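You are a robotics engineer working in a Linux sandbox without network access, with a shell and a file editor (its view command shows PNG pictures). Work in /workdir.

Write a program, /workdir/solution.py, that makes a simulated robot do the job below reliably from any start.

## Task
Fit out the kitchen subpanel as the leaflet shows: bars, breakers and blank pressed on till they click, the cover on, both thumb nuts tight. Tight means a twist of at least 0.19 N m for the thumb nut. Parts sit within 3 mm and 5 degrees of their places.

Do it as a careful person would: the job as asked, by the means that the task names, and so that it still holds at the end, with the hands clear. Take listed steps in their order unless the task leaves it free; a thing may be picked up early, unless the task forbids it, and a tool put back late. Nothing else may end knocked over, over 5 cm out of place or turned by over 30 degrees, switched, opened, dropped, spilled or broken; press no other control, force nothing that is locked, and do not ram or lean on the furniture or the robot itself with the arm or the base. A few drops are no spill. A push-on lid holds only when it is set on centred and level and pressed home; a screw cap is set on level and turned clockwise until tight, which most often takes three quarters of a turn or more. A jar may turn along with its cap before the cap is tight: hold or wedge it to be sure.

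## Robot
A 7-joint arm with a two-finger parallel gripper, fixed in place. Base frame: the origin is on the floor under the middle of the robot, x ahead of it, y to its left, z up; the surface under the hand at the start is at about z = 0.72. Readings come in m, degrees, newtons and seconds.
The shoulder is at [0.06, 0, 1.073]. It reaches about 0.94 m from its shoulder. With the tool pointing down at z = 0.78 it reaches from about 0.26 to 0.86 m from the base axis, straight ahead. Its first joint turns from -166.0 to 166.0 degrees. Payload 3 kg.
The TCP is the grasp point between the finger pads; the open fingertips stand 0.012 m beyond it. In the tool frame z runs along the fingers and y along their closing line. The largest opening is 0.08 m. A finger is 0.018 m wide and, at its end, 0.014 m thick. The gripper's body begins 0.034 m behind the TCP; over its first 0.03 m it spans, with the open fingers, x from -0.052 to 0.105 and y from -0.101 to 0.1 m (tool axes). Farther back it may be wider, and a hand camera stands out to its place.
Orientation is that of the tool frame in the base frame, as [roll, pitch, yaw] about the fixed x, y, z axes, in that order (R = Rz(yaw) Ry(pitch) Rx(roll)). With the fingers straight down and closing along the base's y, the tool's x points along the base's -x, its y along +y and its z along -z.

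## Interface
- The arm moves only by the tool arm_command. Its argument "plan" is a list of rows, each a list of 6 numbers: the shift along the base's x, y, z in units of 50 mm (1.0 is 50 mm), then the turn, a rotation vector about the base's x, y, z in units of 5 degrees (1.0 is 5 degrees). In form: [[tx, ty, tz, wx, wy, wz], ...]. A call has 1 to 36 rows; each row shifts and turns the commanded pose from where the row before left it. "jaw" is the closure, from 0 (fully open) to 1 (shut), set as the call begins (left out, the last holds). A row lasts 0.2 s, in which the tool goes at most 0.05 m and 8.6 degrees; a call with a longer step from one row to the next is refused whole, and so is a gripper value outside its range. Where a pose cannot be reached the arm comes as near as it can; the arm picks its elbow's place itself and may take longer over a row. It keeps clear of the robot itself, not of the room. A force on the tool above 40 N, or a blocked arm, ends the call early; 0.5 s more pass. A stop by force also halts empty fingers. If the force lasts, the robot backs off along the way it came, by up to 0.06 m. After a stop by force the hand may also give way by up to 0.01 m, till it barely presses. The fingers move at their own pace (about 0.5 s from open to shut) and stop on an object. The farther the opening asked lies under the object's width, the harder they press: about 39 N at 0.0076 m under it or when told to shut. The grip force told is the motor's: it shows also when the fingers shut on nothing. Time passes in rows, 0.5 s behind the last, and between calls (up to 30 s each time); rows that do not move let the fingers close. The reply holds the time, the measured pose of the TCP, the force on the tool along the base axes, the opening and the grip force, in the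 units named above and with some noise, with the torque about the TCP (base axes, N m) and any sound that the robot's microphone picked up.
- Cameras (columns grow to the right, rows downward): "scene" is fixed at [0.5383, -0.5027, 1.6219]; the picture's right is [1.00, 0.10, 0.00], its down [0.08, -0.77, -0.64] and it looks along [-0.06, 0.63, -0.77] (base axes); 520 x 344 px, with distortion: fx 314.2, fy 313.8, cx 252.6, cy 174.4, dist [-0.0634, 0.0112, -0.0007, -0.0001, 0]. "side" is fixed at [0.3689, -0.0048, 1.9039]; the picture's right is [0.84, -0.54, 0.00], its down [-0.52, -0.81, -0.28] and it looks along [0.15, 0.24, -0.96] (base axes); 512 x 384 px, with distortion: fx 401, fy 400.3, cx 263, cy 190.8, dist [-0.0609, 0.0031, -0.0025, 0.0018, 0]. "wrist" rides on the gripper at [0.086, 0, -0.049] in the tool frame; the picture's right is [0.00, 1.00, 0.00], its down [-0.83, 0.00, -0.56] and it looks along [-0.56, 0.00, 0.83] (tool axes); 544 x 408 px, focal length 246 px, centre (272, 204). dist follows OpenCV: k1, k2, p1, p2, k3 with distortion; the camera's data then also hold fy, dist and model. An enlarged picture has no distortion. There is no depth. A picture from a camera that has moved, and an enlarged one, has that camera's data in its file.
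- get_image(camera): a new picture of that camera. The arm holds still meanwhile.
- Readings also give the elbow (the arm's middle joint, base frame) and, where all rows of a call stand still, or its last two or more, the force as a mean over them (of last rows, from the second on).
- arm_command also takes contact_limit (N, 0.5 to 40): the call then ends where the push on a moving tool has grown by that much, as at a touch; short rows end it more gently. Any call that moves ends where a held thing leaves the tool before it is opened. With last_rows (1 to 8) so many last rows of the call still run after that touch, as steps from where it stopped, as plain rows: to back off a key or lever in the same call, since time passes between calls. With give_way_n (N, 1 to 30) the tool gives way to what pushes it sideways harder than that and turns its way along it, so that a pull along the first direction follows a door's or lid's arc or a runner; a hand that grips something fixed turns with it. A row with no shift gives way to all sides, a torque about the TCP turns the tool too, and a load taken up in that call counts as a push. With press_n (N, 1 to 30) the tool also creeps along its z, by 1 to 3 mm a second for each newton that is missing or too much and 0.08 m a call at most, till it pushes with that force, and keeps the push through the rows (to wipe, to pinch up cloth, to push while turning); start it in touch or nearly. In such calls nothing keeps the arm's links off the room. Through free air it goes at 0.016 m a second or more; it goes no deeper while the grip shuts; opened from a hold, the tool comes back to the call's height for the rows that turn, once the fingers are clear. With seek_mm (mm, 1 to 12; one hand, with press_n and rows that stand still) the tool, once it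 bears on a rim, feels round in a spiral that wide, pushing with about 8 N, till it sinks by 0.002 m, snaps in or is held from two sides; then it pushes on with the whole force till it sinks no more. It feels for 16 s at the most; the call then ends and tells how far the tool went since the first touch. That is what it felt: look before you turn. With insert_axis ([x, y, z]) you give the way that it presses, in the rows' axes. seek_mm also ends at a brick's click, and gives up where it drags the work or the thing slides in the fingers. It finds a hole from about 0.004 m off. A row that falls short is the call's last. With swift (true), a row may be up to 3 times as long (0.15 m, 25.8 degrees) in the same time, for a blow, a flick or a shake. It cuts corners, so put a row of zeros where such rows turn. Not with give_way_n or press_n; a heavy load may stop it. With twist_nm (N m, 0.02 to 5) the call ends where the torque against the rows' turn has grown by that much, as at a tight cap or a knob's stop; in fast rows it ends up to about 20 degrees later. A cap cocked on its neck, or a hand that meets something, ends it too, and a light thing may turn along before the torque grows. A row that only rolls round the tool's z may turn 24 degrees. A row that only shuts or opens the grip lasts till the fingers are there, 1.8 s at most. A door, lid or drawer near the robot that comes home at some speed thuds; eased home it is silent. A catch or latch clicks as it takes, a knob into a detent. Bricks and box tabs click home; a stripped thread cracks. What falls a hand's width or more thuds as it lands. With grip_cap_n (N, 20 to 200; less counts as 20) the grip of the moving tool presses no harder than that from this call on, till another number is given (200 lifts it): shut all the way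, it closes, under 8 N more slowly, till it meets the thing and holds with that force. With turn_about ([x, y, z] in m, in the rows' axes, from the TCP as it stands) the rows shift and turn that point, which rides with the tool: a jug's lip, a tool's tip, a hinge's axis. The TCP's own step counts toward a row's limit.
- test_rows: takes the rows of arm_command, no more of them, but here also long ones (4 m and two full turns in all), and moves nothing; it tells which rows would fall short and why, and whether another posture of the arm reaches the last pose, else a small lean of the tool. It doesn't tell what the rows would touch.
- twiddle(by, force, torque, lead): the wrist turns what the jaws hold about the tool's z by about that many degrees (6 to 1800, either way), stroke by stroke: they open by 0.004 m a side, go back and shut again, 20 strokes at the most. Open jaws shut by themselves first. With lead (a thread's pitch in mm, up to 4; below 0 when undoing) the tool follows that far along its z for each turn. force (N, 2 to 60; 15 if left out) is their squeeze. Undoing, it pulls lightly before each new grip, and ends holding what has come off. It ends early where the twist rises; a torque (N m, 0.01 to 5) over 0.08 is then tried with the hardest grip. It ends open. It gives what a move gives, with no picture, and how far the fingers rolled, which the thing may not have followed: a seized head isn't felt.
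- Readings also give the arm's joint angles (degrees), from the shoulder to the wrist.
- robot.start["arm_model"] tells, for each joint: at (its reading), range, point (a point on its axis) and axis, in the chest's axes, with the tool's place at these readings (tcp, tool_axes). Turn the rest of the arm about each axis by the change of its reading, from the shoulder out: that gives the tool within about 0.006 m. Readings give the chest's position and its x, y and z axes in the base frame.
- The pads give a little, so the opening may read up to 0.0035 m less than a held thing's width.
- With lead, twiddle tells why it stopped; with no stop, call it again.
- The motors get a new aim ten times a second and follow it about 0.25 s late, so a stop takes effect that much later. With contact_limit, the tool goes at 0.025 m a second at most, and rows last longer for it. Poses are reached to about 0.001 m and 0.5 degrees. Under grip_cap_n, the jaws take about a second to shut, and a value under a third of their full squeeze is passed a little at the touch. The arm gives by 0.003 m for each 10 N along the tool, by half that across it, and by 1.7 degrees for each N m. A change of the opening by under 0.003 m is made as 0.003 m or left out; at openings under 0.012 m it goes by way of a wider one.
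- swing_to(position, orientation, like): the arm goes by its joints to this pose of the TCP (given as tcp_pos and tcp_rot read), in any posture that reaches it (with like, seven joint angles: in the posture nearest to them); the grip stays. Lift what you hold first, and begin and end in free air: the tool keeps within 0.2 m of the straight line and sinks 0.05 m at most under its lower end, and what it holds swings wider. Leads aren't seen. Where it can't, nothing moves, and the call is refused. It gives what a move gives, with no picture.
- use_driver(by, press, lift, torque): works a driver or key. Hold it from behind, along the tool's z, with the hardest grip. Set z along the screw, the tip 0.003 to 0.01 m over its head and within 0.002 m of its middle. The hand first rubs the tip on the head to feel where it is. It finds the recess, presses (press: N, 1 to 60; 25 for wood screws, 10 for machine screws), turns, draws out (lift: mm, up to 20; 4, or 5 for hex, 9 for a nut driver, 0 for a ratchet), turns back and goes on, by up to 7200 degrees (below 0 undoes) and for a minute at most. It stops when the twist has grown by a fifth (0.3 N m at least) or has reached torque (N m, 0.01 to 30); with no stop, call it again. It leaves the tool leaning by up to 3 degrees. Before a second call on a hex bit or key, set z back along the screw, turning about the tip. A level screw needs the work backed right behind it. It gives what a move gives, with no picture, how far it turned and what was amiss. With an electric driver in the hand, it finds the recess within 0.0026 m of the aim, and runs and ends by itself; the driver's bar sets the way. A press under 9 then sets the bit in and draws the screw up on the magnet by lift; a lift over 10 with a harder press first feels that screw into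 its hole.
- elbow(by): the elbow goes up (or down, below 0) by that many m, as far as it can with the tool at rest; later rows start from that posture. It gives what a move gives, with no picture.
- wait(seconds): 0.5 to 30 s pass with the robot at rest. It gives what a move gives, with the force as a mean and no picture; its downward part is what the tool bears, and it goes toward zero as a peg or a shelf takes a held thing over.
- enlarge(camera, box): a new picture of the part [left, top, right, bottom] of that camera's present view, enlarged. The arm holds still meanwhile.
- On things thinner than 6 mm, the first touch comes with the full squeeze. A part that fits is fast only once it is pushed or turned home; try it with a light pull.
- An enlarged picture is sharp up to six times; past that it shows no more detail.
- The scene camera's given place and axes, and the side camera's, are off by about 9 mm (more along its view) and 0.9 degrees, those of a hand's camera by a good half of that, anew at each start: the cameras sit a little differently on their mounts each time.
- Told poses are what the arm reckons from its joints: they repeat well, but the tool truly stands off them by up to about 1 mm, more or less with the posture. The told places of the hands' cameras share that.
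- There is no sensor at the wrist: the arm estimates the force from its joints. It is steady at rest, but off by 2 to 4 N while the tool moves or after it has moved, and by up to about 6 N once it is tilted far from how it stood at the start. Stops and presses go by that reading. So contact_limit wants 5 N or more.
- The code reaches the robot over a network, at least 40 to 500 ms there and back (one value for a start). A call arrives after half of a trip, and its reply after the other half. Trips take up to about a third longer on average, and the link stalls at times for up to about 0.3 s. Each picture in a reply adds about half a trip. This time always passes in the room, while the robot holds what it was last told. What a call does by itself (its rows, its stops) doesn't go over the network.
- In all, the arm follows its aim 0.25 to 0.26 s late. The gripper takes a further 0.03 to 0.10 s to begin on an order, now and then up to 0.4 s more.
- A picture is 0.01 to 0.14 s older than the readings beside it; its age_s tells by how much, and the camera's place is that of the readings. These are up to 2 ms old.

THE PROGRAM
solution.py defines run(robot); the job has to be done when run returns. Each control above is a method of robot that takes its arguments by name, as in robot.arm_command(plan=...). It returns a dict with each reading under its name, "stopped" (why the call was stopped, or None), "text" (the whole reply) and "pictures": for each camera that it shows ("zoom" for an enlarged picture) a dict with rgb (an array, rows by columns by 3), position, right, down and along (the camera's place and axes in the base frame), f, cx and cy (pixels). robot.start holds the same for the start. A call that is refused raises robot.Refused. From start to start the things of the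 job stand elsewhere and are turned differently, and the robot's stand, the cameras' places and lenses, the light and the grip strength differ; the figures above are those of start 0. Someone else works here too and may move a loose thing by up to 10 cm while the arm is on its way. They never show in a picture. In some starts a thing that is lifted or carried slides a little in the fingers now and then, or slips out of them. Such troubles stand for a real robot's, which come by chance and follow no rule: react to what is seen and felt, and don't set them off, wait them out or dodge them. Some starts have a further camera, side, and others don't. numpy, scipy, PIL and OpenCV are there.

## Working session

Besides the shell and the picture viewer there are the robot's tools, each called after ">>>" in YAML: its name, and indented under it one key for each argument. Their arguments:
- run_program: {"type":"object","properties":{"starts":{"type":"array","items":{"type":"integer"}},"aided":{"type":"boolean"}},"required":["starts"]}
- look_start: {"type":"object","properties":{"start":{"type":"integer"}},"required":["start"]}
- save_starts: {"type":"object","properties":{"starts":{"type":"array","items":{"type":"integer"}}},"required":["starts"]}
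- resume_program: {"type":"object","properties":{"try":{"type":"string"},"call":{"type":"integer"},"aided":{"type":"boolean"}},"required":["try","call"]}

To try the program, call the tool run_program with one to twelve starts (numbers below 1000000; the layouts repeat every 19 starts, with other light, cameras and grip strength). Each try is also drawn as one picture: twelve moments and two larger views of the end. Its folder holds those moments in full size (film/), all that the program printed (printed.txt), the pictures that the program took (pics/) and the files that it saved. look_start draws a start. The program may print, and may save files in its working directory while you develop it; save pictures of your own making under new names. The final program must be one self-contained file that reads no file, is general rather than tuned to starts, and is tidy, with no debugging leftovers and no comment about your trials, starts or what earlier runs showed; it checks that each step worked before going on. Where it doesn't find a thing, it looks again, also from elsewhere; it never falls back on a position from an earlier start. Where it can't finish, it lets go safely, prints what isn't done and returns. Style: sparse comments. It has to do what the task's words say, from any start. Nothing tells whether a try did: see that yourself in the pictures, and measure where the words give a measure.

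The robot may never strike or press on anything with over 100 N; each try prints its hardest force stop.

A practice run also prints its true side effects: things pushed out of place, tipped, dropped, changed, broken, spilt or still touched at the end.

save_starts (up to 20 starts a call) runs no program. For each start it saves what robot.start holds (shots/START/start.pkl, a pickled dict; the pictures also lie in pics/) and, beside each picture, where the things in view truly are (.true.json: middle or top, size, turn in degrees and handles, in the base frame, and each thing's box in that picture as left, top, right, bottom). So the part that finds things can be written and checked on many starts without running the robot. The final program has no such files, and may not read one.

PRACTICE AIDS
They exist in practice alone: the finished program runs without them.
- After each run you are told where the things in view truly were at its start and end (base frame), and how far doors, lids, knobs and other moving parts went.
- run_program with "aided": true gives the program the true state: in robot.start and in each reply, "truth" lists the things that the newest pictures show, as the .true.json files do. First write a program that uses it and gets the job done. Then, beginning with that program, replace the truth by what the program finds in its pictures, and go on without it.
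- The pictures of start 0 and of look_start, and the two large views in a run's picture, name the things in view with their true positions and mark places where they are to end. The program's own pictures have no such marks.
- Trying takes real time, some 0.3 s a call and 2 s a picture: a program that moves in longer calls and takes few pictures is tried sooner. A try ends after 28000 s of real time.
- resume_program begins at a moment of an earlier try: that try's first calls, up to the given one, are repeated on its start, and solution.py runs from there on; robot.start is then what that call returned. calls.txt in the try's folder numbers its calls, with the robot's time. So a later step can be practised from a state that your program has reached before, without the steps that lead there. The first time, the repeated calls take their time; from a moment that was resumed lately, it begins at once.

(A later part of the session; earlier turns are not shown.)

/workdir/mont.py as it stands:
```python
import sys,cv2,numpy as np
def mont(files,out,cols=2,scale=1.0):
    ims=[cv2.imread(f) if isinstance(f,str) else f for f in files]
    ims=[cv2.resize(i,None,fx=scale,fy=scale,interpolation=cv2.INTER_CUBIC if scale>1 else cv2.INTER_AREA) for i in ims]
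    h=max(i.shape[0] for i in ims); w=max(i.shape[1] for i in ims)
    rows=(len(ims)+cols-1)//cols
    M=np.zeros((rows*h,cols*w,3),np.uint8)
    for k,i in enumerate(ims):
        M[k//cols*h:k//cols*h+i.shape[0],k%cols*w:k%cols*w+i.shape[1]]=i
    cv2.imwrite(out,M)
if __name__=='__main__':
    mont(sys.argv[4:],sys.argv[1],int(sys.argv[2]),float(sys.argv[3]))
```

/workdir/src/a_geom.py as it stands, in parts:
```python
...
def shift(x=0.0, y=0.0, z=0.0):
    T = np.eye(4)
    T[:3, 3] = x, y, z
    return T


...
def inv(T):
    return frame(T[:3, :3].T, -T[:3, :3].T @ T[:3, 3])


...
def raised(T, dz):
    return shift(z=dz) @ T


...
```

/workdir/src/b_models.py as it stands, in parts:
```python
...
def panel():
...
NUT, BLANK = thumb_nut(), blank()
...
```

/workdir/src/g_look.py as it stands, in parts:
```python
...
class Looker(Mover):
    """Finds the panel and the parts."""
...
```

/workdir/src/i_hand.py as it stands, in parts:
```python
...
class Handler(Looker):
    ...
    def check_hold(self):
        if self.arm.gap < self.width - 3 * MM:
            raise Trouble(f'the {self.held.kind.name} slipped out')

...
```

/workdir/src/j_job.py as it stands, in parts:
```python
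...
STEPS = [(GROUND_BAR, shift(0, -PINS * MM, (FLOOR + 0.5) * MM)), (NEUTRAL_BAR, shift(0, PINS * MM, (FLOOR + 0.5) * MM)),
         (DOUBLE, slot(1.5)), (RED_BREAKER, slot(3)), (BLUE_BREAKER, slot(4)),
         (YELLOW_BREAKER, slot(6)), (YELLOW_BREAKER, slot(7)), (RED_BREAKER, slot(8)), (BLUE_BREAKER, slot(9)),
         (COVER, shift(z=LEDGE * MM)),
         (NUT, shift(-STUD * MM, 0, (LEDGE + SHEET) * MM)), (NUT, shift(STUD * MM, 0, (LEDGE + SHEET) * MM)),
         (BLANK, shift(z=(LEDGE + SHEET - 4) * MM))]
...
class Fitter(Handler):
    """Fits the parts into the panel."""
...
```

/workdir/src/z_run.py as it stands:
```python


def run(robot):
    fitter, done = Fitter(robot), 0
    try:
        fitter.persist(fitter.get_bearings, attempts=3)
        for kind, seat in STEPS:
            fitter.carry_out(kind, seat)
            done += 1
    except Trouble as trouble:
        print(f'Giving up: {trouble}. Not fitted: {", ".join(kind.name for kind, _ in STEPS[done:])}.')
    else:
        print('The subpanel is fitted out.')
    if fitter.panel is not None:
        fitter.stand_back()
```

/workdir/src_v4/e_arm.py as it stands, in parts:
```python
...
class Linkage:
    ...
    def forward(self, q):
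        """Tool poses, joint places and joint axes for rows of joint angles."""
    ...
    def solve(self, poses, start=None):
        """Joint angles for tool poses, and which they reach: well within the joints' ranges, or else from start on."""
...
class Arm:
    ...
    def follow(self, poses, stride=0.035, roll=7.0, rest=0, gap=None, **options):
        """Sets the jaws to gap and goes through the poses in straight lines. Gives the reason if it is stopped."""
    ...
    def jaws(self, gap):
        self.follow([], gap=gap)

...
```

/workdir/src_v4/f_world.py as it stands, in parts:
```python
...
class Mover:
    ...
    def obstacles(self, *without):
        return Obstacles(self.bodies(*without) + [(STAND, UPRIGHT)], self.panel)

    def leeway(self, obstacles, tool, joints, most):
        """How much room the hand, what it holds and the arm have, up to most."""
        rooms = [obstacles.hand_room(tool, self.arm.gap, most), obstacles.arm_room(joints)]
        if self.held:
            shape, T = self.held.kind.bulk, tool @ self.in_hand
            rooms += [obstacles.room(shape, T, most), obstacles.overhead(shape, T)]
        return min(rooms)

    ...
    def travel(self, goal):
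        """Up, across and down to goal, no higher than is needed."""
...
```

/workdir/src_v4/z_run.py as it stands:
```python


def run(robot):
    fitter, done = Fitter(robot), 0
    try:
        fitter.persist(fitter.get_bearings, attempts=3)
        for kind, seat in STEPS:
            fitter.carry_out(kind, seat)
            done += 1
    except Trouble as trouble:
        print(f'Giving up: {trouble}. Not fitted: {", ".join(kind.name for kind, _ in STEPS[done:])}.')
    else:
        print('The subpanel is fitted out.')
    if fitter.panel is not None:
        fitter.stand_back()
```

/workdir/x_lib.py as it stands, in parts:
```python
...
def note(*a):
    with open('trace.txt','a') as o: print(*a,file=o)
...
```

```bash
cd /workdir; cat > x_slip.py <<'E'

_lt=Fitter.lower_to
def lt(j,seat,high,low,aside=0.0):
    a=j.arm; kind=j.held.kind
    if not hasattr(j,'rng'): j.rng=np.random.default_rng(int(abs(j.panel[:2,3]).sum()*1e6)+SEED); j.inj=collections.Counter()
    rng=j.rng
    if j.inj[j.count]<REPEAT.get(kind.name.split()[-1],0) and rng.random()<CHANCE:
        j.inj[j.count]+=1
        mode=rng.choice(['high','low','off'],p=[.35,.2,.45]); goal=j.panel@seat@inv(j.in_hand); T=raised(goal,high); d=np.zeros(3)
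        if mode=='off':
            for _ in range(20):
                d=np.array([rng.uniform(-.09,.09),rng.uniform(-.06,.06),.02+(.045 if kind in (NUT,BLANK) else 0)*rng.random()]); U=shift(*j.panel[:3,:3]@d)@T; q,ok=j.linkage.solve(U)
                if ok[0] and j.leeway(j.obstacles(),U,j.linkage.forward(q)[1][0],.012)>=.012: T=U; break
        j.travel(T)
        if mode=='low': a.follow([raised(goal,low+rng.uniform(0,.02))],contact_limit=8)
        j.check_hold()
        note('INJECT',kind.name,mode,(d*1e3).round(),f'n{a.robot.n}')
        a.jaws(min(.08,j.width+.008)); a.follow([raised(a.aim,.025)],rest=1); a.jaws(0); j.check_hold()
        note('  still held')
    return _lt(j,seat,high,low,aside)
Fitter.lower_to=lt
_ps=Fitter.persist
Fitter.persist=lambda j,action,*a,attempts=8:_ps(j,action,*a,attempts=attempts)
_se=Looker.search
def se(j,kind):
    try: return _se(j,kind)
    except Trouble as e:
        if 'not to be found' in str(e):
            j.nf=getattr(j,'nf',0)+1
            if j.nf>=2: note('GIVE UP'); raise SystemExit
        raise
Looker.search=se
_r2=run
def run(robot):
    try: _r2(robot)
    except SystemExit: pass
E
sed -n '/^import traceback/,/^trace(Looker,.survey/p' x_drop.py > x_exa.py; tail -3 x_exa.py
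cat > x_cfg.py <<'E'

SEED,CHANCE,REPEAT=1,1.0,{'bar':2}
STEPS[:]=STEPS[:2]
E
grep -n "Kind(" src/b_models.py | head -20; ./build.sh src/z_run.py x_lib.py x_trace.py x_all.py x_exa.py x_slip.py x_cfg.py; cat src/z_run.py | head -3
```

```text
trace(Handler,'shove',lambda j,r,t,g:f'{g.push}')
trace(Handler,'way_back',lambda j,r,t,g:f'rank {r[1].rank} cost {r[1].cost:.0f} w {r[1].width*1e3:.0f}' if r else 'NONE')
trace(Looker,'survey',lambda j,r,*a:f'{len(r)} views')
31:    return Kind(name, shape, tone, [UPRIGHT, spin(EY, 90), spin(EY, -90)], [spin(EX, 90), spin(EX, -90)])
40:    return Kind(name, shape, tone, [UPRIGHT, spin(EX, 99.6)], [spin(EX, -99.6)], blur=4)
51:    return Kind('cover', Shape(sheet + labels + handles + posts, marks, step=3, patch=16), YELLOW, [UPRIGHT], period=180)
57:    return Kind('thumb nut', shape, BRASS, [UPRIGHT], [spin(EX, 90), spin(EX, 180)], period=30)
63:    return Kind('blank', Shape(solids, step=1.2, patch=6), DARK, [UPRIGHT], odd, period=180)
81:    return Kind('panel', Shape(solids, marks, step=3, patch=22), COPPER, [UPRIGHT], blur=45, bulk=bulk)
87:    return Kind('leaflet', Shape([Solid(face, WHITE), Solid(prop, None, False)], step=8, patch=40), WHITE, [UPRIGHT], blur=60)
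2463 solution.py


def run(robot):
```

```bash
cd /workdir; cat src/b_models.py
```

```text
# ---------------------------------------------------------------- the things, in mm

PITCH, FLOOR, BED, RIM, LEDGE, SHEET, STUD, PINS = 25.8, 13.5, 18.5, 66.0, 68.0, 2.0, 138.0, 72.0
BENCH = np.array([[-0.65, -0.22], [0.65, 0.51]])
UPRIGHT = np.eye(4)
STUDS = [Solid(np.vstack([circle(x, 0, z, r) for z, r in ((64, 2.9), (77.2, 2.9), (79.8, 2.1))])) for x in (-STUD, STUD)]


class Kind:
    """A sort of part: its shape, the tone to seek it by, the ways it mostly lies and those it may fall into."""

    def __init__(self, name, shape, tone, rests, odd=(), period=360, blur=6.0, bulk=None):
        self.name, self.shape, self.tone, self.period, self.blur = name, shape, tone, period, blur * MM
        self.bulk = Shape(bulk, step=5) if bulk else shape
        self.rests, self.odd_rests = ([self.grounded(R) for R in group] for group in (rests, odd))

    def lowest(self, T):
        return apply(T, self.shape.corners)[:, 2].min()

    def grounded(self, T, ground=0.0):
        return raised(T, ground - self.lowest(T))


def breaker(name, tone, half):
    nose = taper([(half, 22, 44), (half, 22, 58.5), (half - 1.4, 20.6, 60)], tone)
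    toggle = box(half - 7.9, (-7.6, -1.4), (59, 68.4), DARK)
    screws = [circle(x, -30.3, 46.3, 3.2) for x in ([0] if half < 20 else [-PITCH / 2, PITCH / 2])]
    shape = Shape([box(half - 0.1, 37.8, (0.1, 45.4), DARK), nose, toggle], screws, step=1.5, patch=7)
    return Kind(name, shape, tone, [UPRIGHT, spin(EY, 90), spin(EY, -90)], [spin(EX, 90), spin(EX, -90)])


def bar(name, base, metal, tone):
    marks = [circle(x, 0, 0, 3.6)[::-1] for x in (-40, 40)]
    for x in np.arange(-4, 5) * 11:
        hole = circle(x, 14, 5.8, 1.9, 8)[:, [0, 2, 1]]
        marks += [hole[::-1], hole * [1, -1, 1], circle(x, 0, 22, 3.2, 8)]
    shape = Shape([box(54.8, 7.75, (0, 9), base), box(51.7, 5.8, (8, 20.7), metal)], marks, step=1.5, patch=7)
    return Kind(name, shape, tone, [UPRIGHT, spin(EX, 99.6)], [spin(EX, -99.6)], blur=4)


def cover():
    sheet = [box(155, y, (0, SHEET), GREY, False) for y in ((-110, -23.8), (23.8, 110))]
    sheet += [box(x, 23.8, (0, SHEET), GREY, False) for x in ((-155, -117.3), (117.3, 155))]
    labels = [box(60, (y - 10, y + 10), (1, SHEET + 0.2), YELLOW) for y in (-88, 88)]
    handles = [box(40.8, (y - 4.5, y + 4.5), (23, 35), DARK) for y in (-50, 50)]
    posts = [prism(x, y, (1, 24), 4, outlined=False, sides=6) for x in (-34, 34) for y in (-50, 50)]
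    marks = [rectangle(154.8, 109.7, SHEET), rectangle(117.4, 23.6, SHEET)]
    marks += [circle(x, 0, SHEET, 4) for x in (-STUD, STUD)]
    return Kind('cover', Shape(sheet + labels + handles + posts, marks, step=3, patch=16), YELLOW, [UPRIGHT], period=180)


def thumb_nut():
    solids = [prism(0, 0, (4.2, 16), 13.2, BRASS), prism(0, 0, (0, 4.5), 8.1, BRASS)]
    shape = Shape(solids, [circle(0, 0, 16, 3.1), circle(0, 0, 0, 4.4)[::-1]], step=1.2, patch=5)
    return Kind('thumb nut', shape, BRASS, [UPRIGHT], [spin(EX, 90), spin(EX, 180)], period=30)


def blank():
    solids = [box(11.6, 22.7, (0, 4), DARK), box(12, 27.6, (3.3, 6.1), DARK), box(4.6, 16.6, (5.5, 22.6), DARK)]
    odd = [spin(EY, 114), spin(EY, -114), spin(EY, 180)]
    return Kind('blank', Shape(solids, step=1.2, patch=6), DARK, [UPRIGHT], odd, period=180)


def panel():
    walls = [box(155, y, (FLOOR, RIM), DULL, False) for y in ((-110, -106), (106, 110))]
    walls += [box(x, 110, (FLOOR, RIM), DULL, False) for x in ((-155, -151), (151, 155))]
    floor = [box(167, 122, (0, 9), None, False), box(155, 110, (9, FLOOR), DULL, False)]
    bed = [box(121.2, 43.7, (FLOOR, BED), DARK, False), box(116.3, (13.6, 26.4), (BED - 1, BED + 0.8), COPPER, False)]
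    rails = [box(121.2, y, (FLOOR, 22.5), None, False) for y in ((-43.7, -39.5), (39.5, 43.7))]
    slots = np.arange(-4, 5) * PITCH
    stabs = [box((x - 0.6, x + 0.6), (13.5, 26.5), (BED, 28), None, False) for x in slots]
    labels = [box((x - 7.1, x + 7.1), (-58.1, -43.9), (FLOOR - 1, FLOOR + 0.25), WHITE, False) for x in slots]
    posts = [prism(x, 0, (FLOOR, RIM - 1), 7) for x in (-STUD, STUD)]
    pins = [prism(x, y, (FLOOR, 20.3), 3, sides=8) for x in (-40, 40) for y in (-PINS, PINS)]
    marks = [rectangle(154.9, 109.9, RIM), rectangle(151, 106, RIM), rectangle(116.3, (13.6, 26.4), BED + 0.8)]
    marks += [rectangle((x - 7.1, x + 7.1), (-58.1, -43.9), FLOOR + 0.25) for x in slots]
    solids = walls + floor + bed + rails + stabs + labels + posts + STUDS + pins
    bulk = walls + floor + [box(121.2, 43.7, (FLOOR, BED))] + [box((x - 7, x + 7), 7, (0, 80)) for x in (-STUD, STUD)]
    return Kind('panel', Shape(solids, marks, step=3, patch=22), COPPER, [UPRIGHT], blur=45, bulk=bulk)


def leaflet():
    face = [(x, y, z) for x in (-210, 210) for y, z in ((0, 0), (143, 265), (147, 263), (5, 0))]
    prop = [(x, y, z) for x in (-205, 205) for y, z in ((6, 0), (100, 172), (185, 0))]
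    return Kind('leaflet', Shape([Solid(face, WHITE), Solid(prop, None, False)], step=8, patch=40), WHITE, [UPRIGHT], blur=60)


PANEL, LEAFLET, COVER = panel(), leaflet(), cover()
GROUND_BAR, NEUTRAL_BAR = bar('ground bar', GREEN, COPPER, GREEN), bar('neutral bar', GREY, DULL, GREY)
CHANGED_BAR = bar('neutral bar, as it shows in the grey box', CHANGED, CHANGED, CHANGED)
DOUBLE = breaker('double breaker', GREEN, 25.3)
RED_BREAKER, BLUE_BREAKER, YELLOW_BREAKER = (
    breaker(name + ' breaker', tone, 12.4) for name, tone in (('red', RED), ('blue', BLUE), ('yellow', YELLOW)))
NUT, BLANK = thumb_nut(), blank()
BARS, BREAKERS = (GROUND_BAR, NEUTRAL_BAR, CHANGED_BAR), (DOUBLE, RED_BREAKER, BLUE_BREAKER, YELLOW_BREAKER)
STOCK = {COVER: 1, DOUBLE: 1, RED_BREAKER: 2, BLUE_BREAKER: 2, YELLOW_BREAKER: 2, GROUND_BAR: 1, NUT: 2,
         NEUTRAL_BAR: 1, BLANK: 1}

STAND = Shape([box((-50, 195), 185, (690, 760)), prism(60, 0, (750, 1150), 105, sides=8)], step=50)
FINGER = Shape([box(9.5, (0, 14.5), (-8, 12)), taper([(10, (4, 16), -8), (11, (8, 27), -24), (11, (0, 27), -40)])])
PALM = Shape([taper([(23, 102, -34), (33, 104, -50), (33, 104, -100)]), box((-54, -25), 17, (-80, -36)),
              Solid([(x, y, z) for x, z in ((97, -41), (113, -65), (92, -81), (25, -85), (25, -55)) for y in (-15, 15)]),
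              prism(0, 0, (-170, -100), 48, sides=8), box(35, (0, 96), (-150, -100))], step=50)


def fingers(tool, gap):
    return [(FINGER, tool @ spin(EZ, a) @ shift(y=gap / 2)) for a in (0, 180)]
```

>>> run_program:
  starts: [2,3,4,5,6,7]

```text
start 2: the program ran to its end; ended at 385 s after 254 calls; force stops 0; side effects: none; picture: runs/033_start2/film.png
truly, at the start (base frame, m): subpanel cover middle [0.599, -0.238, 0.737], turned 52.0 degrees; neutral bar middle [0.635, 0.335, 0.728], turned 158.0 degrees; ground bar middle [0.457, 0.679, 0.728], turned 113.0 degrees; double breaker middle [0.612, 0.403, 0.745], turned 110.0 degrees; red breaker middle [0.346, 0.3, 0.732], turned -175.0 degrees; blue breaker middle [0.487, 0.473, 0.732], turned 179.0 degrees; yellow breaker middle [0.368, 0.541, 0.732], turned 38.0 degrees; yellow breaker middle [0.336, 0.166, 0.732], turned 84.0 degrees; red breaker middle [0.621, 0.514, 0.732], turned -18.0 degrees; blue breaker middle [0.35, 0.434, 0.732], turned -76.0 degrees; thumb nut middle [0.489, 0.373, 0.728], turned -180.0 degrees; thumb nut middle [0.685, 0.235, 0.728], turned 105.0 degrees; filler blank middle [0.606, 0.639, 0.732], turned 143.0 degrees
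truly, at the end (base frame, m): subpanel cover middle [0.599, -0.238, 0.737], turned 52.0 degrees; neutral bar middle [0.635, 0.335, 0.728], turned 158.0 degrees; ground bar middle [0.426, 0.123, 0.745], turned 90.0 degrees; double breaker middle [0.612, 0.403, 0.745], turned 110.0 degrees; red breaker middle [0.346, 0.3, 0.732], turned -175.0 degrees; blue breaker middle [0.487, 0.473, 0.732], turned 179.0 degrees; yellow breaker middle [0.368, 0.541, 0.732], turned 38.0 degrees; yellow breaker middle [0.336, 0.166, 0.732], turned 84.0 degrees; red breaker middle [0.621, 0.514, 0.732], turned -18.0 degrees; blue breaker middle [0.35, 0.434, 0.732], turned -76.0 degrees; thumb nut middle [0.489, 0.373, 0.728], turned -180.0 degrees; thumb nut middle [0.685, 0.235, 0.728], turned 105.0 degrees; filler blank middle [0.606, 0.639, 0.732], turned 143.0 degrees
Trouble: the ground bar slipped out.
Trouble: the ground bar is not to be found.

start 3: the program ran to its end; ended at 439 s after 222 calls; force stops 0; side effects: none; picture: runs/033_start3/film.png
truly, at the start (base frame, m): subpanel cover middle [0.158, -0.606, 0.737], turned 53.0 degrees; neutral bar middle [0.556, 0.013, 0.728], turned -86.0 degrees; ground bar middle [0.683, -0.074, 0.728], turned -23.0 degrees; double breaker middle [0.673, -0.361, 0.745], turned -117.0 degrees; red breaker middle [0.411, -0.132, 0.754], turned 136.0 degrees; blue breaker middle [0.647, 0.142, 0.732], turned 107.0 degrees; yellow breaker middle [0.554, -0.218, 0.754], turned 35.0 degrees; yellow breaker middle [0.879, -0.138, 0.732], turned -91.0 degrees; red breaker middle [0.581, -0.115, 0.732], turned -1.0 degrees; blue breaker middle [0.779, 0.038, 0.732], turned 116.0 degrees; thumb nut middle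 [0.465, -0.009, 0.728], turned -49.0 degrees; thumb nut middle [0.198, -0.282, 0.728], turned 151.0 degrees; filler blank middle [0.625, -0.283, 0.732], turned 56.0 degrees
truly, at the end (base frame, m): subpanel cover middle [0.158, -0.606, 0.737], turned 53.0 degrees; neutral bar middle [0.556, 0.013, 0.728], turned -86.0 degrees; ground bar middle [0.365, -0.293, 0.743], turned 45.0 degrees; double breaker middle [0.673, -0.361, 0.745], turned -117.0 degrees; red breaker middle [0.411, -0.132, 0.754], turned 136.0 degrees; blue breaker middle [0.647, 0.142, 0.732], turned 107.0 degrees; yellow breaker middle [0.554, -0.218, 0.754], turned 35.0 degrees; yellow breaker middle [0.879, -0.138, 0.732], turned -91.0 degrees; red breaker middle [0.581, -0.115, 0.732], turned -1.0 degrees; blue breaker middle [0.779, 0.038, 0.732], turned 116.0 degrees; thumb nut middle [0.465, -0.009, 0.728], turned -49.0 degrees; thumb nut middle [0.198, -0.282, 0.728], turned 151.0 degrees; filler blank middle [0.625, -0.283, 0.732], turned 56.0 degrees
Trouble: the ground bar slipped out.
Trouble: the ground bar was not gripped.
Trouble: the ground bar was not gripped.
Trouble: the ground bar was not gripped.
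Trouble: the ground bar was not gripped.
Trouble: the ground bar was not gripped.
Trouble: the ground bar was not gripped.
Trouble: the ground bar was not gripped.
Giving up: the ground bar was not gripped. Not fitted: ground bar, neutral bar.

start 4: the program ran to its end; ended at 587 s after 314 calls; force stops 0; side effects: none; picture: runs/033_start4/film.png
truly, at the start (base frame, m): subpanel cover middle [0.661, -0.213, 0.737], turned 8.0 degrees; neutral bar middle [0.656, 0.597, 0.728], turned 25.0 degrees; ground bar middle [0.766, 0.443, 0.728], turned 0.0 degrees; double breaker middle [0.731, 0.363, 0.754], turned -94.0 degrees; red breaker middle [0.638, 0.336, 0.732], turned 116.0 degrees; blue breaker middle [0.619, 0.455, 0.732], turned -104.0 degrees; yellow breaker middle [0.451, 0.479, 0.732], turned -9.0 degrees; yellow breaker middle [0.522, 0.412, 0.732], turned -128.0 degrees; red breaker middle [0.417, 0.331, 0.732], turned -158.0 degrees; blue breaker middle [0.788, 0.221, 0.732], turned 33.0 degrees; thumb nut middle [0.453, 0.235, 0.728], turned 147.0 degrees; thumb nut middle [0.457, -0.029, 0.728], turned 167.0 degrees; filler blank middle [0.476, 0.606, 0.732], turned -103.0 degrees
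truly, at the end (base frame, m): subpanel cover middle [0.661, -0.213, 0.737], turned 8.0 degrees; neutral bar middle [0.656, 0.597, 0.728], turned 25.0 degrees; ground bar middle [0.526, 0.041, 0.745], turned 90.0 degrees; double breaker middle [0.54, 0.525, 0.754], turned -61.0 degrees; red breaker middle [0.638, 0.336, 0.732], turned 116.0 degrees; blue breaker middle [0.619, 0.455, 0.732], turned -104.0 degrees; yellow breaker middle [0.451, 0.479, 0.732], turned -9.0 degrees; yellow breaker middle [0.522, 0.412, 0.732], turned -128.0 degrees; red breaker middle [0.417, 0.331, 0.732], turned -158.0 degrees; blue breaker middle [0.788, 0.221, 0.732], turned 33.0 degrees; thumb nut middle [0.453, 0.235, 0.728], turned 147.0 degrees; thumb nut middle [0.457, -0.029, 0.728], turned 167.0 degrees; filler blank middle [0.476, 0.606, 0.732], turned -103.0 degrees
Trouble: the ground bar slipped out.
Trouble: the hand met something.
Trouble: the hand met something.
Trouble: the hand met something.
Trouble: the hand met something.
Trouble: the ground bar slipped out.
Trouble: the ground bar is not where it was.
Trouble: the ground bar is not where it was.
Giving up: the ground bar is not where it was. Not fitted: ground bar, neutral bar.

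start 5: the program ran to its end; ended at 714 s after 452 calls; force stops 0; side effects: none; picture: runs/033_start5/film.png
truly, at the start (base frame, m): subpanel cover middle [0.781, 0.167, 0.737], turned 137.0 degrees; neutral bar middle [-0.001, 0.564, 0.728], turned -63.0 degrees; ground bar middle [-0.022, 0.49, 0.728], turned -45.0 degrees; double breaker middle [0.152, 0.738, 0.745], turned -76.0 degrees; red breaker middle [0.276, 0.606, 0.732], turned -32.0 degrees; blue breaker middle [0.198, 0.272, 0.732], turned -56.0 degrees; yellow breaker middle [0.225, 0.508, 0.732], turned -90.0 degrees; yellow breaker middle [0.114, 0.439, 0.732], turned -56.0 degrees; red breaker middle [0.083, 0.62, 0.732], turned 133.0 degrees; blue breaker middle [0.337, 0.791, 0.732], turned 53.0 degrees; thumb nut middle [0.347, 0.194, 0.728], turned -26.0 degrees; thumb nut middle [0.205, 0.389, 0.728], turned 162.0 degrees; filler blank middle [0.481, 0.518, 0.732], turned 119.0 degrees
truly, at the end (base frame, m): subpanel cover middle [0.781, 0.167, 0.737], turned 137.0 degrees; neutral bar middle [-0.001, 0.564, 0.728], turned -63.0 degrees; ground bar middle [0.566, 0.044, 0.73], turned -125.0 degrees; double breaker middle [0.152, 0.738, 0.745], turned -76.0 degrees; red breaker middle [0.276, 0.606, 0.732], turned -32.0 degrees; blue breaker middle [0.198, 0.272, 0.732], turned -56.0 degrees; yellow breaker middle [0.225, 0.508, 0.732], turned -90.0 degrees; yellow breaker middle [0.114, 0.439, 0.732], turned -56.0 degrees; red breaker middle [0.083, 0.62, 0.732], turned 133.0 degrees; blue breaker middle [0.337, 0.791, 0.732], turned 53.0 degrees; thumb nut middle [0.347, 0.194, 0.728], turned -26.0 degrees; thumb nut middle [0.205, 0.389, 0.728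], turned 162.0 degrees; filler blank middle [0.481, 0.518, 0.732], turned 119.0 degrees
Trouble: the ground bar slipped out.
Trouble: the ground bar is not where it was.
Trouble: the ground bar is not where it was.
Trouble: the ground bar is not where it was.
Trouble: the ground bar is not where it was.
Trouble: the ground bar is not where it was.
Trouble: the ground bar slipped out.
Trouble: the ground bar slipped out.
Giving up: the ground bar slipped out. Not fitted: ground bar, neutral bar.

start 6: the program ran to its end; ended at 732 s after 450 calls; force stops 0; side effects: none; picture: runs/033_start6/film.png
truly, at the start (base frame, m): subpanel cover middle [0.883, 0.058, 0.737], turned 81.0 degrees; neutral bar middle [0.218, 0.635, 0.728], turned -127.0 degrees; ground bar middle [0.26, 0.54, 0.728], turned 99.0 degrees; double breaker middle [0.421, 0.539, 0.745], turned 178.0 degrees; red breaker middle [0.593, 0.471, 0.732], turned 30.0 degrees; blue breaker middle [0.385, 0.66, 0.732], turned -157.0 degrees; yellow breaker middle [0.199, 0.4, 0.732], turned 59.0 degrees; yellow breaker middle [0.39, 0.387, 0.754], turned -52.0 degrees; red breaker middle [0.115, 0.544, 0.732], turned 30.0 degrees; blue breaker middle [0.293, 0.333, 0.732], turned 177.0 degrees; thumb nut middle [0.413, 0.159, 0.728], turned -144.0 degrees; thumb nut middle [0.361, 0.434, 0.728], turned -122.0 degrees; filler blank middle [0.418, 0.795, 0.732], turned 139.0 degrees
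truly, at the end (base frame, m): subpanel cover middle [0.883, 0.058, 0.737], turned 81.0 degrees; neutral bar middle [0.218, 0.635, 0.728], turned -127.0 degrees; ground bar middle [0.431, 0.261, 0.745], turned -55.0 degrees; double breaker middle [0.421, 0.539, 0.745], turned 178.0 degrees; red breaker middle [0.593, 0.471, 0.732], turned 30.0 degrees; blue breaker middle [0.385, 0.66, 0.732], turned -157.0 degrees; yellow breaker middle [0.199, 0.4, 0.732], turned 59.0 degrees; yellow breaker middle [0.39, 0.387, 0.754], turned -52.0 degrees; red breaker middle [0.115, 0.544, 0.732], turned 30.0 degrees; blue breaker middle [0.293, 0.333, 0.732], turned 177.0 degrees; thumb nut middle [0.413, 0.159, 0.728], turned -144.0 degrees; thumb nut middle [0.361, 0.434, 0.728], turned -122.0 degrees; filler blank middle [0.418, 0.795, 0.732], turned 139.0 degrees
Trouble: the ground bar slipped out.
Trouble: the ground bar slipped out.
Trouble: the ground bar is not where it was.
Trouble: the ground bar cannot be got at.

start 7: the program ran to its end; ended at 923 s after 440 calls; force stops 0; side effects: none; picture: runs/033_start7/film.png
truly, at the start (base frame, m): subpanel cover middle [0.814, -0.093, 0.737], turned 35.0 degrees; neutral bar middle [0.198, 0.527, 0.728], turned -47.0 degrees; ground bar middle [0.161, 0.487, 0.728], turned -56.0 degrees; double breaker middle [0.352, 0.654, 0.745], turned 44.0 degrees; red breaker middle [0.117, 0.405, 0.732], turned -166.0 degrees; blue breaker middle [0.31, 0.532, 0.732], turned 133.0 degrees; yellow breaker middle [0.342, 0.368, 0.732], turned 70.0 degrees; yellow breaker middle [0.418, 0.479, 0.732], turned -58.0 degrees; red breaker middle [0.254, 0.277, 0.732], turned -78.0 degrees; blue breaker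 middle [0.457, 0.404, 0.732], turned 161.0 degrees; thumb nut middle [0.655, 0.038, 0.728], turned 120.0 degrees; thumb nut middle [0.418, 0.322, 0.728], turned 139.0 degrees; filler blank middle [0.483, 0.618, 0.732], turned 22.0 degrees
truly, at the end (base frame, m): subpanel cover middle [0.814, -0.093, 0.737], turned 35.0 degrees; neutral bar middle [0.665, 0.198, 0.743], turned -46.0 degrees; ground bar middle [0.494, 0.14, 0.746], turned 135.0 degrees; double breaker middle [0.352, 0.654, 0.745], turned 44.0 degrees; red breaker middle [0.117, 0.405, 0.732], turned -166.0 degrees; blue breaker middle [0.323, 0.465, 0.732], turned 129.0 degrees; yellow breaker middle [0.342, 0.368, 0.732], turned 70.0 degrees; yellow breaker middle [0.418, 0.479, 0.732], turned -58.0 degrees; red breaker middle [0.254, 0.277, 0.732], turned -78.0 degrees; blue breaker middle [0.457, 0.404, 0.732], turned 161.0 degrees; thumb nut middle [0.655, 0.038, 0.728], turned 120.0 degrees; thumb nut middle [0.418, 0.322, 0.728], turned 139.0 degrees; filler blank middle [0.483, 0.618, 0.732], turned 22.0 degrees
Trouble: the ground bar slipped out.
Trouble: the ground bar is not where it was.
Trouble: the ground bar slipped out.
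Trouble: the ground bar is not where it was.
Trouble: the neutral bar slipped out.
Trouble: the neutral bar cannot be got at.
Trouble: the neutral bar cannot be got at.
Trouble: something is in the way of the neutral bar.
Trouble: the neutral bar was not gripped.
Trouble: the neutral bar cannot be got at.
Trouble: the neutral bar cannot be got at.
Trouble: the neutral bar cannot be got at.
Giving up: the neutral bar cannot be got at. Not fitted: neutral bar.
```

```bash
cd /workdir; for s in 2 3 4; do echo == $s; grep -v "^stock\|checkpoint" runs/033_start$s/trace.txt | cut -c1-170; done
```

```text
== 2
  survey 10 views n50
ground bar
  route via 2 n50
  inspect True gro [-529.  -63.] rest1 n56
  roll done n66
  inspect True gro [-522.  -78.] rest0 n69
  take tilt 0 w 11.6 gap 11.2 grip 31.9 F -0.4 n76
INJECT ground bar off [ 29. -22.  20.] n78
  !! the ground bar slipped out n81
  forget gro [ 29. -94.] rest0 n81
  survey 10 views n105
  survey 28 views n168
  !! the ground bar is not to be found n168
  route via 2 n168
  survey 10 views n191
  survey 28 views n254
GIVE UP
== 3
  survey 10 views n58
ground bar
  inspect True gro [-381.   15.] rest1 n62
  roll done n72
  inspect True gro [-359.   74.] rest1 n77
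  roll done n88
  inspect True gro [-372.   68.] rest0 n91
  take tilt 0 w 11.6 gap 11.0 grip 31.7 F -0.4 n98
INJECT ground bar high [0. 0. 0.] n101
  !! the ground bar slipped out n104
  forget gro [ -0. -72.] rest0 n104
  examine True gro [ -1. -55.] rest1 z 21 up [ 0.    0.98 -0.18] astray True cpu 7 n114
  way_back NONE n114
  way_back rank 1 cost 87 w 21 n114
  take: TROUBLE the ground bar was not gripped n123
  !! the ground bar was not gripped n123
  examine True gro [ -1. -54.] rest1 z 21 up [-0.    0.99 -0.16] astray True cpu 6 n130
  inspect True gro [ -1. -54.] rest1 n130
  way_back NONE n130
  way_back rank 1 cost 83 w 21 n130
  take: TROUBLE the ground bar was not gripped n139
  !! the ground bar was not gripped n139
  examine True gro [ -1. -54.] rest1 z 21 up [-0.    0.99 -0.15] astray True cpu 6 n146
  inspect True gro [ -1. -54.] rest1 n146
  way_back NONE n146
  way_back rank 1 cost 83 w 21 n146
  take: TROUBLE the ground bar was not gripped n156
  !! the ground bar was not gripped n156
  examine True gro [ -1. -54.] rest1 z 21 up [-0.    0.99 -0.15] astray True cpu 7 n163
  inspect True gro [ -1. -54.] rest1 n163
  way_back rank 1 cost 90 w 21 n163
  take: TROUBLE the ground bar was not gripped n171
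  !! the ground bar was not gripped n171
  examine True gro [ -1. -54.] rest1 z 21 up [-0.    0.99 -0.16] astray True cpu 7 n178
  inspect True gro [ -1. -54.] rest1 n178
  way_back NONE n178
  way_back rank 1 cost 83 w 21 n178
  take: TROUBLE the ground bar was not gripped n187
  !! the ground bar was not gripped n187
  examine True gro [ -1. -54.] rest1 z 21 up [-0.    0.99 -0.15] astray True cpu 7 n194
  inspect True gro [ -1. -54.] rest1 n194
  way_back NONE n194
  way_back rank 1 cost 83 w 21 n194
  take: TROUBLE the ground bar was not gripped n203
  !! the ground bar was not gripped n203
  examine True gro [ -1. -54.] rest1 z 21 up [-0.    0.99 -0.15] astray True cpu 6 n210
  inspect True gro [ -1. -54.] rest1 n210
  way_back NONE n210
  way_back rank 1 cost 83 w 21 n210
  take: TROUBLE the ground bar was not gripped n220
  !! the ground bar was not gripped n220
cpu 120 MB 220
== 4
  survey 10 views n52
ground bar
  inspect True gro [-343.  146.] rest1 n56
  way_back NONE n56
  inspect True dou [-263.  111.] rest0 n59
  way_back NONE n59
  take tilt 0 w 44.0 gap 43.7 grip 34.0 F -1.2 n66
  forget bla [-505. -145.] rest0 n70
  set_down tilt 1 ag 0.76 inhand [-1.3  0.2  1.3  0.2  0.9 -0.1] n75
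  inspect True gro [-343.  146.] rest1 n78
  roll done n88
  forget bla [-482.  -46.] rest0 n90
  inspect True gro [-351.  146.] rest1 n91
  take tilt 36 w 21.5 gap 20.5 grip 34.3 F 0.4 n101
  set_down tilt 36 ag 0.76 inhand [-0. -0. -0.  0.  0.  0.] n109
  inspect True gro [-548. -130.] rest1 n112
  roll done n122
  inspect True gro [-564. -132.] rest0 n128
  take tilt 0 w 11.6 gap 11.2 grip 34.0 F 0.3 n135
INJECT ground bar off [-15.  59.  20.] n138
  !! the ground bar slipped out n141
  forget gro [-15. -13.] rest0 n141
  examine True gro [-12.  -8.] rest1 z 28 up [ 0.    0.99 -0.15] astray True cpu 6 n151
  way_back rank 1 cost 75 w 21 n151
  take: TROUBLE the hand met something n158
  !! the hand met something n158
  examine True gro [-12.  -9.] rest1 z 27 up [ 0.    0.99 -0.16] astray True cpu 7 n165
  inspect True gro [-12.  -9.] rest1 n165
  way_back rank 1 cost 78 w 21 n165
  take: TROUBLE the hand met something n172
  !! the hand met something n172
  examine True gro [-12.  -9.] rest1 z 27 up [ 0.    0.99 -0.16] astray True cpu 7 n179
  inspect True gro [-12.  -9.] rest1 n179
  way_back rank 1 cost 76 w 21 n179
  take: TROUBLE the hand met something n186
  !! the hand met something n186
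  examine True gro [-12.  -8.] rest1 z 27 up [ 0.    0.99 -0.16] astray True cpu 7 n193
  inspect True gro [-12.  -8.] rest1 n193
  way_back rank 1 cost 76 w 21 n193
  take: TROUBLE the hand met something n200
  !! the hand met something n200
  examine True gro [-12.  -8.] rest1 z 27 up [ 0.    0.99 -0.16] astray True cpu 7 n207
  inspect True gro [-12.  -8.] rest1 n207
  way_back rank 1 cost 77 w 21 n207
  take tilt 31 w 20.7 gap 20.2 grip 34.2 F -0.5 n216
  set_down tilt 30 ag 0.76 inhand [ 0.  0. -0.  0. -0. -0.] n225
  examine True gro [ 576. -130.] rest1 z 7 up [ 0.    0.99 -0.17] astray False cpu 5 n231
  inspect True gro [ 576. -130.] rest1 n231
  inspect True gro [ 577. -130.] rest1 n234
  roll done n244
  inspect True gro [ 563. -136.] rest0 n247
  take tilt 0 w 11.6 gap 11.2 grip 33.8 F 0.1 n254
INJECT ground bar high [0. 0. 0.] n258
  !! the ground bar slipped out n261
  forget gro [ -0. -72.] rest0 n261
  examine True gro [  8. -99.] rest0 z 34 up [-0.01 -0.79  0.61] astray True cpu 10 n271
  way_back NONE n271
  way_back NONE n271
  shove [ 0.055 -0.     0.   ] n278
  examine True gro [  8. -98.] rest0 z 37 up [-0.    0.67  0.74] astray True cpu 9 n284
  inspect True gro [  8. -98.] rest0 n284
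  way_back NONE n284
  way_back NONE n284
  shove: TROUBLE the ground bar is not where it was n287
  !! the ground bar is not where it was n287
  examine True gro [  8. -94.] rest1 z 24 up [-0.    0.02 -1.  ] astray True cpu 9 n294
  inspect True gro [  8. -94.] rest1 n294
  way_back NONE n294
  way_back NONE n294
  shove [ 0.0001 -0.055   0.    ] n302
  examine True gro [ 59. -98.] rest0 z 33 up [ 0.07 -0.69  0.72] astray True cpu 11 n309
  inspect True gro [ 59. -98.] rest0 n309
  way_back NONE n309
  way_back NONE n309
  shove: TROUBLE the ground bar is not where it was n312
  !! the ground bar is not where it was n312
cpu 160 MB 220
```

```bash
cd /workdir; cat showe.py; for s in 5 6 7; do echo == $s; grep -v "^stock\|checkpoint\|TROUBLE" runs/033_start$s/trace.txt | cut -c1-150; done
```

```text
import sys,cv2,numpy as np
from mont import mont
ims=[]
for arg in sys.argv[3:]:
    run,ns=arg.split(':')
    for n in ns.split(','):
        im=cv2.imread(f'runs/{run}/ex_{n}.png'); cv2.putText(im,f'{run[9:]}:{n}',(3,24),0,0.8,(0,255,255),2); ims.append(im)
mont(ims,'v/a.png',int(sys.argv[1]),float(sys.argv[2]))
== 5
  survey 10 views n57
ground bar
  inspect True gro [-411. -190.] rest1 n62
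  roll done n72
  inspect True gro [-411. -177.] rest0 n75
  take tilt 0 w 11.6 gap 11.1 grip 43.3 F -1.4 n82
  set_down tilt 0 ag 0.00 inhand [-0. -0.  0.  0.  0.  0.] n90
  inspect True gro [-575.   -5.] rest0 n96
  take tilt 0 w 11.6 gap 11.1 grip 42.7 F -1.6 n103
INJECT ground bar high [0. 0. 0.] n107
  !! the ground bar slipped out n110
  forget gro [  0. -72.] rest0 n110
  survey 10 views n135
  examine False gro [-57. -68.] rest0 z 33 up [0. 0. 1.] astray True cpu 0 n142
  survey 28 views n199
  examine True gro [ 10. -67.] rest1 z 28 up [-0.    0.99 -0.11] astray True cpu 9 n206
  way_back NONE n206
  way_back NONE n206
  !! the ground bar is not where it was n210
  examine False gro [ 10. -67.] rest1 z 28 up [-0.    0.99 -0.11] astray True cpu 0 n217
  forget gro [ 10. -67.] rest1 n217
  inspect False gro [ 10. -67.] rest1 n217
  survey 10 views n242
  examine False gro [-56. -69.] rest0 z 32 up [0. 0. 1.] astray True cpu 0 n249
  survey 28 views n306
  examine True gro [ -5. -71.] rest0 z 31 up [-0.02  0.57  0.82] astray True cpu 9 n313
  way_back NONE n313
  way_back NONE n313
  !! the ground bar is not where it was n316
  examine True gro [  3. -75.] rest1 z 34 up [-0.    0.04 -1.  ] astray True cpu 9 n323
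  inspect True gro [  3. -75.] rest1 n323
  way_back NONE n323
  way_back NONE n323
  !! the ground bar is not where it was n326
  examine True gro [ -1. -71.] rest0 z 24 up [ 0.  -0.8  0.6] astray True cpu 8 n333
  inspect True gro [ -1. -71.] rest0 n333
  way_back NONE n333
  way_back NONE n333
  !! the ground bar is not where it was n337
  examine True gro [-10. -74.] rest0 z 38 up [-0.09 -0.08  0.99] astray True cpu 11 n345
  inspect True gro [-10. -74.] rest0 n345
  way_back rank 0 cost 10 w 12 n345
  !! the ground bar is not where it was n349
  examine True gro [  0. -72.] rest0 z 25 up [-0.    0.02  1.  ] astray True cpu 9 n356
  inspect True gro [  0. -72.] rest0 n356
  way_back NONE n356
  way_back rank 0 cost 23 w 12 n356
  take tilt 12 w 11.6 gap 11.2 grip 42.9 F -0.9 n363
  set_down tilt 13 ag 0.00 inhand [-0.  0. -0. -0. -0. -0.] n372
  examine True gro [475. -92.] rest0 z 10 up [0. 0. 1.] astray False cpu 7 n378
  inspect True gro [475. -92.] rest0 n378
  inspect True gro [472. -83.] rest0 n381
  take tilt 0 w 11.6 gap 11.1 grip 43.3 F -1.1 n388
INJECT ground bar off [87. 26. 20.] n390
  !! the ground bar slipped out n393
  forget gro [ 87. -46.] rest0 n393
  examine True gro [ 91. -69.] rest1 z 24 up [-0.    0.02 -1.  ] astray True cpu 10 n403
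  way_back rank 1 cost 129 w 16 n403
  take tilt 1 w 15.5 gap 15.1 grip 43.3 F -1.8 n413
  set_down tilt 40 ag 0.00 inhand [ 0. -0.  0.  0. -0.  0.] n421
  examine True gro [331. -84.] rest1 z 7 up [ 0.    0.99 -0.17] astray False cpu 5 n427
  inspect True gro [331. -84.] rest1 n427
  inspect True gro [331. -85.] rest1 n430
  roll done n440
  inspect True gro [319. -87.] rest0 n443
  !! the ground bar slipped out n450
  forget gro [319. -87.] rest0 n450
cpu 177 MB 322
== 6
  survey 10 views n55
ground bar
  inspect True gro [-399.   -4.] rest1 n59
  roll done n69
  inspect True gro [-407.  -15.] rest0 n72
  take tilt 0 w 11.6 gap 11.2 grip 39.9 F -2.3 n79
INJECT ground bar off [71. 53. 20.] n82
  !! the ground bar slipped out n85
  forget gro [ 71. -20.] rest0 n85
  forget neu [-495.   34.] rest1 n89
  examine True gro [ 71. -18.] rest0 z 31 up [ 0.   -0.23  0.97] astray True cpu 11 n95
  examine False neu [-189. -144.] rest0 z 44 up [0. 0. 1.] astray True cpu 9 n101
  way_back NONE n104
  way_back rank 0 cost 25 w 12 n104
  take tilt 1 w 11.6 gap 11.2 grip 40.3 F -1.2 n112
  set_down tilt 13 ag 0.00 inhand [ 0. -0.  0. -0. -0. -0.] n121
  examine True gro [-369.   -3.] rest0 z 10 up [0. 0. 1.] astray False cpu 5 n127
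  inspect True gro [-369.   -3.] rest0 n127
  inspect True gro [-368.   -3.] rest0 n130
  take tilt 0 w 11.6 gap 11.2 grip 40.1 F -2.2 n137
INJECT ground bar off [-35. -20.  20.] n139
  !! the ground bar slipped out n142
  forget gro [-36. -92.] rest0 n142
  forget neu [-494.   34.] rest1 n146
  examine False neu [  -5. -237.] rest0 z 37 up [0. 0. 1.] astray True cpu 17 n152
  survey 10 views n177
  survey 27 views n233
  examine True gro [-34. -83.] rest0 z 25 up [0.   0.18 0.98] astray True cpu 9 n240
  way_back NONE n240
  way_back NONE n240
  !! the ground bar is not where it was n245
  examine False gro [-34. -83.] rest0 z 25 up [0.   0.18 0.98] astray True cpu 0 n252
  forget gro [-34. -83.] rest0 n252
  inspect False gro [-34. -83.] rest0 n252
  forget neu [-495.   35.] rest1 n256
  survey 10 views n281
  examine False gro [-128.  -74.] rest0 z 117 up [0. 0. 1.] astray True cpu 0 n287
  survey 27 views n342
  examine True gro [-34. -83.] rest0 z 25 up [-0.    0.18  0.98] astray True cpu 9 n349
  way_back NONE n349
  way_back NONE n349
  shove [-0.0303  0.0459  0.    ] n357
  examine True gro [-80. -81.] rest0 z 24 up [0. 0. 1.] astray True cpu 10 n364
  inspect True gro [-80. -81.] rest0 n364
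  way_back NONE n364
  way_back NONE n364
  !! the ground bar cannot be got at n364
  examine False gro [-80. -81.] rest0 z 24 up [0. 0. 1.] astray True cpu 0 n370
  forget gro [-80. -81.] rest0 n370
  inspect False gro [-80. -81.] rest0 n370
  survey 10 views n395
  survey 27 views n450
GIVE UP
== 7
  survey 10 views n54
ground bar
  inspect True gro [-480.  -64.] rest1 n58
  roll done n68
  inspect True gro [-477.  -52.] rest0 n71
  take tilt 0 w 11.6 gap 11.2 grip 32.4 F -0.7 n78
INJECT ground bar low [0. 0. 0.] n83
  !! the ground bar slipped out n86
  forget gro [ -0. -72.] rest0 n86
  examine True gro [  4. -70.] rest0 z 31 up [0.01 0.5  0.86] astray True cpu 9 n97
  way_back rank 0 cost 10 w 12 n97
  !! the ground bar is not where it was n100
  examine True gro [ -0. -73.] rest0 z 26 up [-0.    0.17  0.99] astray True cpu 9 n107
  inspect True gro [ -0. -73.] rest0 n107
  way_back rank 0 cost 13 w 12 n107
  take tilt 10 w 11.6 gap 11.1 grip 33.0 F 0.7 n115
  set_down tilt 0 ag 0.00 inhand [-0.  0.  0.  0.  0.  0.] n124
  examine True gro [-549.   96.] rest0 z 10 up [0. 0. 1.] astray False cpu 7 n130
  inspect True gro [-549.   96.] rest0 n130
  inspect True gro [-549.   95.] rest0 n133
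  take tilt 0 w 11.6 gap 11.2 grip 32.5 F 0.1 n140
INJECT ground bar high [0. 0. 0.] n144
  !! the ground bar slipped out n147
  forget gro [  0. -71.] rest0 n147
  examine True gro [ -1. -53.] rest0 z 31 up [ 0.02 -0.95 -0.31] astray True cpu 10 n159
  way_back NONE n159
  way_back rank 2 cost 146 w 21 n159
  !! the ground bar is not where it was n163
  examine True gro [-12. -57.] rest0 z 24 up [-0.01 -0.21  0.98] astray True cpu 11 n171
  inspect True gro [-12. -57.] rest0 n171
  way_back NONE n171
  way_back rank 0 cost 19 w 12 n171
  take tilt 5 w 11.6 gap 11.3 grip 32.7 F -0.6 n179
  set_down tilt 7 ag 0.00 inhand [-0.  0. -0.  0. -0. -0.] n188
  examine True gro [-521.   96.] rest0 z 10 up [0. 0. 1.] astray False cpu 7 n194
  inspect True gro [-521.   96.] rest0 n194
  inspect True gro [-521.   95.] rest0 n197
  take tilt 0 w 11.6 gap 11.2 grip 32.7 F 0.5 n204
  sight hand 0.86 [ 0.   0.2  0.8 -0.1 -0.5  0.1] panel 0.82 [ 0.1 -0.2 -0. ] n209
  sight hand 0.91 [ 0.2  0.3  0.7 -0.2 -0.5  0. ] panel 0.71 [ 0.5 -0.1 -0. ] n211
  lower_to touch 2.3 n213
  press 12 z 759.7 F 10.08 snaps 1 pops 0 n214
neutral bar
  inspect True neu [-482.   -9.] rest1 n223
  roll done n233
  forget blu [-407.   74.] rest2 n235
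  inspect True neu [-481.    5.] rest0 n236
  take tilt 0 w 11.6 gap 11.2 grip 33.4 F 0.3 n243
INJECT neutral bar off [ 82. -21.  20.] n246
  !! the neutral bar slipped out n249
  forget neu [82. 51.] rest0 n249
  examine False neu [ 78. 254.] rest1 z 8 up [-0.    0.99 -0.17] astray True cpu 0 n261
  forget neu [ 78. 254.] rest1 n261
  inspect False neu [ 78. 254.] rest1 n261
  examine False neu [298. 106.] rest1 z 7 up [ 0.    0.99 -0.17] astray True cpu 0 n271
  forget neu [298. 106.] rest1 n271
  inspect False neu [298. 106.] rest1 n271
  examine True neu [74. 88.] rest0 z 32 up [ 0.   -0.98  0.21] astray True cpu 26 n292
  way_back NONE n292
  way_back NONE n292
  !! the neutral bar cannot be got at n292
  examine True neu [69. 85.] rest1 z 33 up [-0.17 -0.56 -0.81] astray True cpu 24 n310
  inspect True neu [69. 85.] rest1 n310
  way_back NONE n310
  way_back NONE n310
  !! the neutral bar cannot be got at n310
  examine True neu [68. 88.] rest0 z 30 up [-0.01 -0.96 -0.26] astray True cpu 24 n328
  inspect True neu [68. 88.] rest0 n328
  way_back NONE n328
  way_back NONE n328
  !! something is in the way of the neutral bar n332
  examine True neu [67. 83.] rest1 z 33 up [ 0.23 -0.13 -0.96] astray True cpu 27 n350
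  inspect True neu [67. 83.] rest1 n350
  way_back rank 1 cost 135 w 16 n350
  !! the neutral bar was not gripped n358
  examine True neu [62. 92.] rest1 z 31 up [-0.33 -0.66 -0.67] astray True cpu 24 n377
  inspect True neu [62. 92.] rest1 n377
  way_back NONE n377
  way_back NONE n377
  !! the neutral bar cannot be got at n377
  examine True neu [69. 88.] rest1 z 33 up [ 0.11  0.38 -0.92] astray True cpu 23 n395
  inspect True neu [69. 88.] rest1 n395
  way_back NONE n395
  way_back NONE n395
  shove [-0.02    0.0223  0.    ] n403
  examine True neu [66. 94.] rest1 z 27 up [-0.12 -0.09 -0.99] astray True cpu 23 n421
  inspect True neu [66. 94.] rest1 n421
  way_back NONE n421
  way_back NONE n421
  !! the neutral bar cannot be got at n421
  examine True neu [69. 85.] rest1 z 34 up [-0.12 -0.42 -0.9 ] astray True cpu 25 n439
  inspect True neu [69. 85.] rest1 n439
  way_back NONE n439
  way_back NONE n439
  !! the neutral bar cannot be got at n439
cpu 364 MB 235
```

```bash
cd /workdir; python3 showe.py 1 1.0 033_start3:114 033_start4:151,271 033_start5:206,356 033_start6:240
```

```text
(no output)
```

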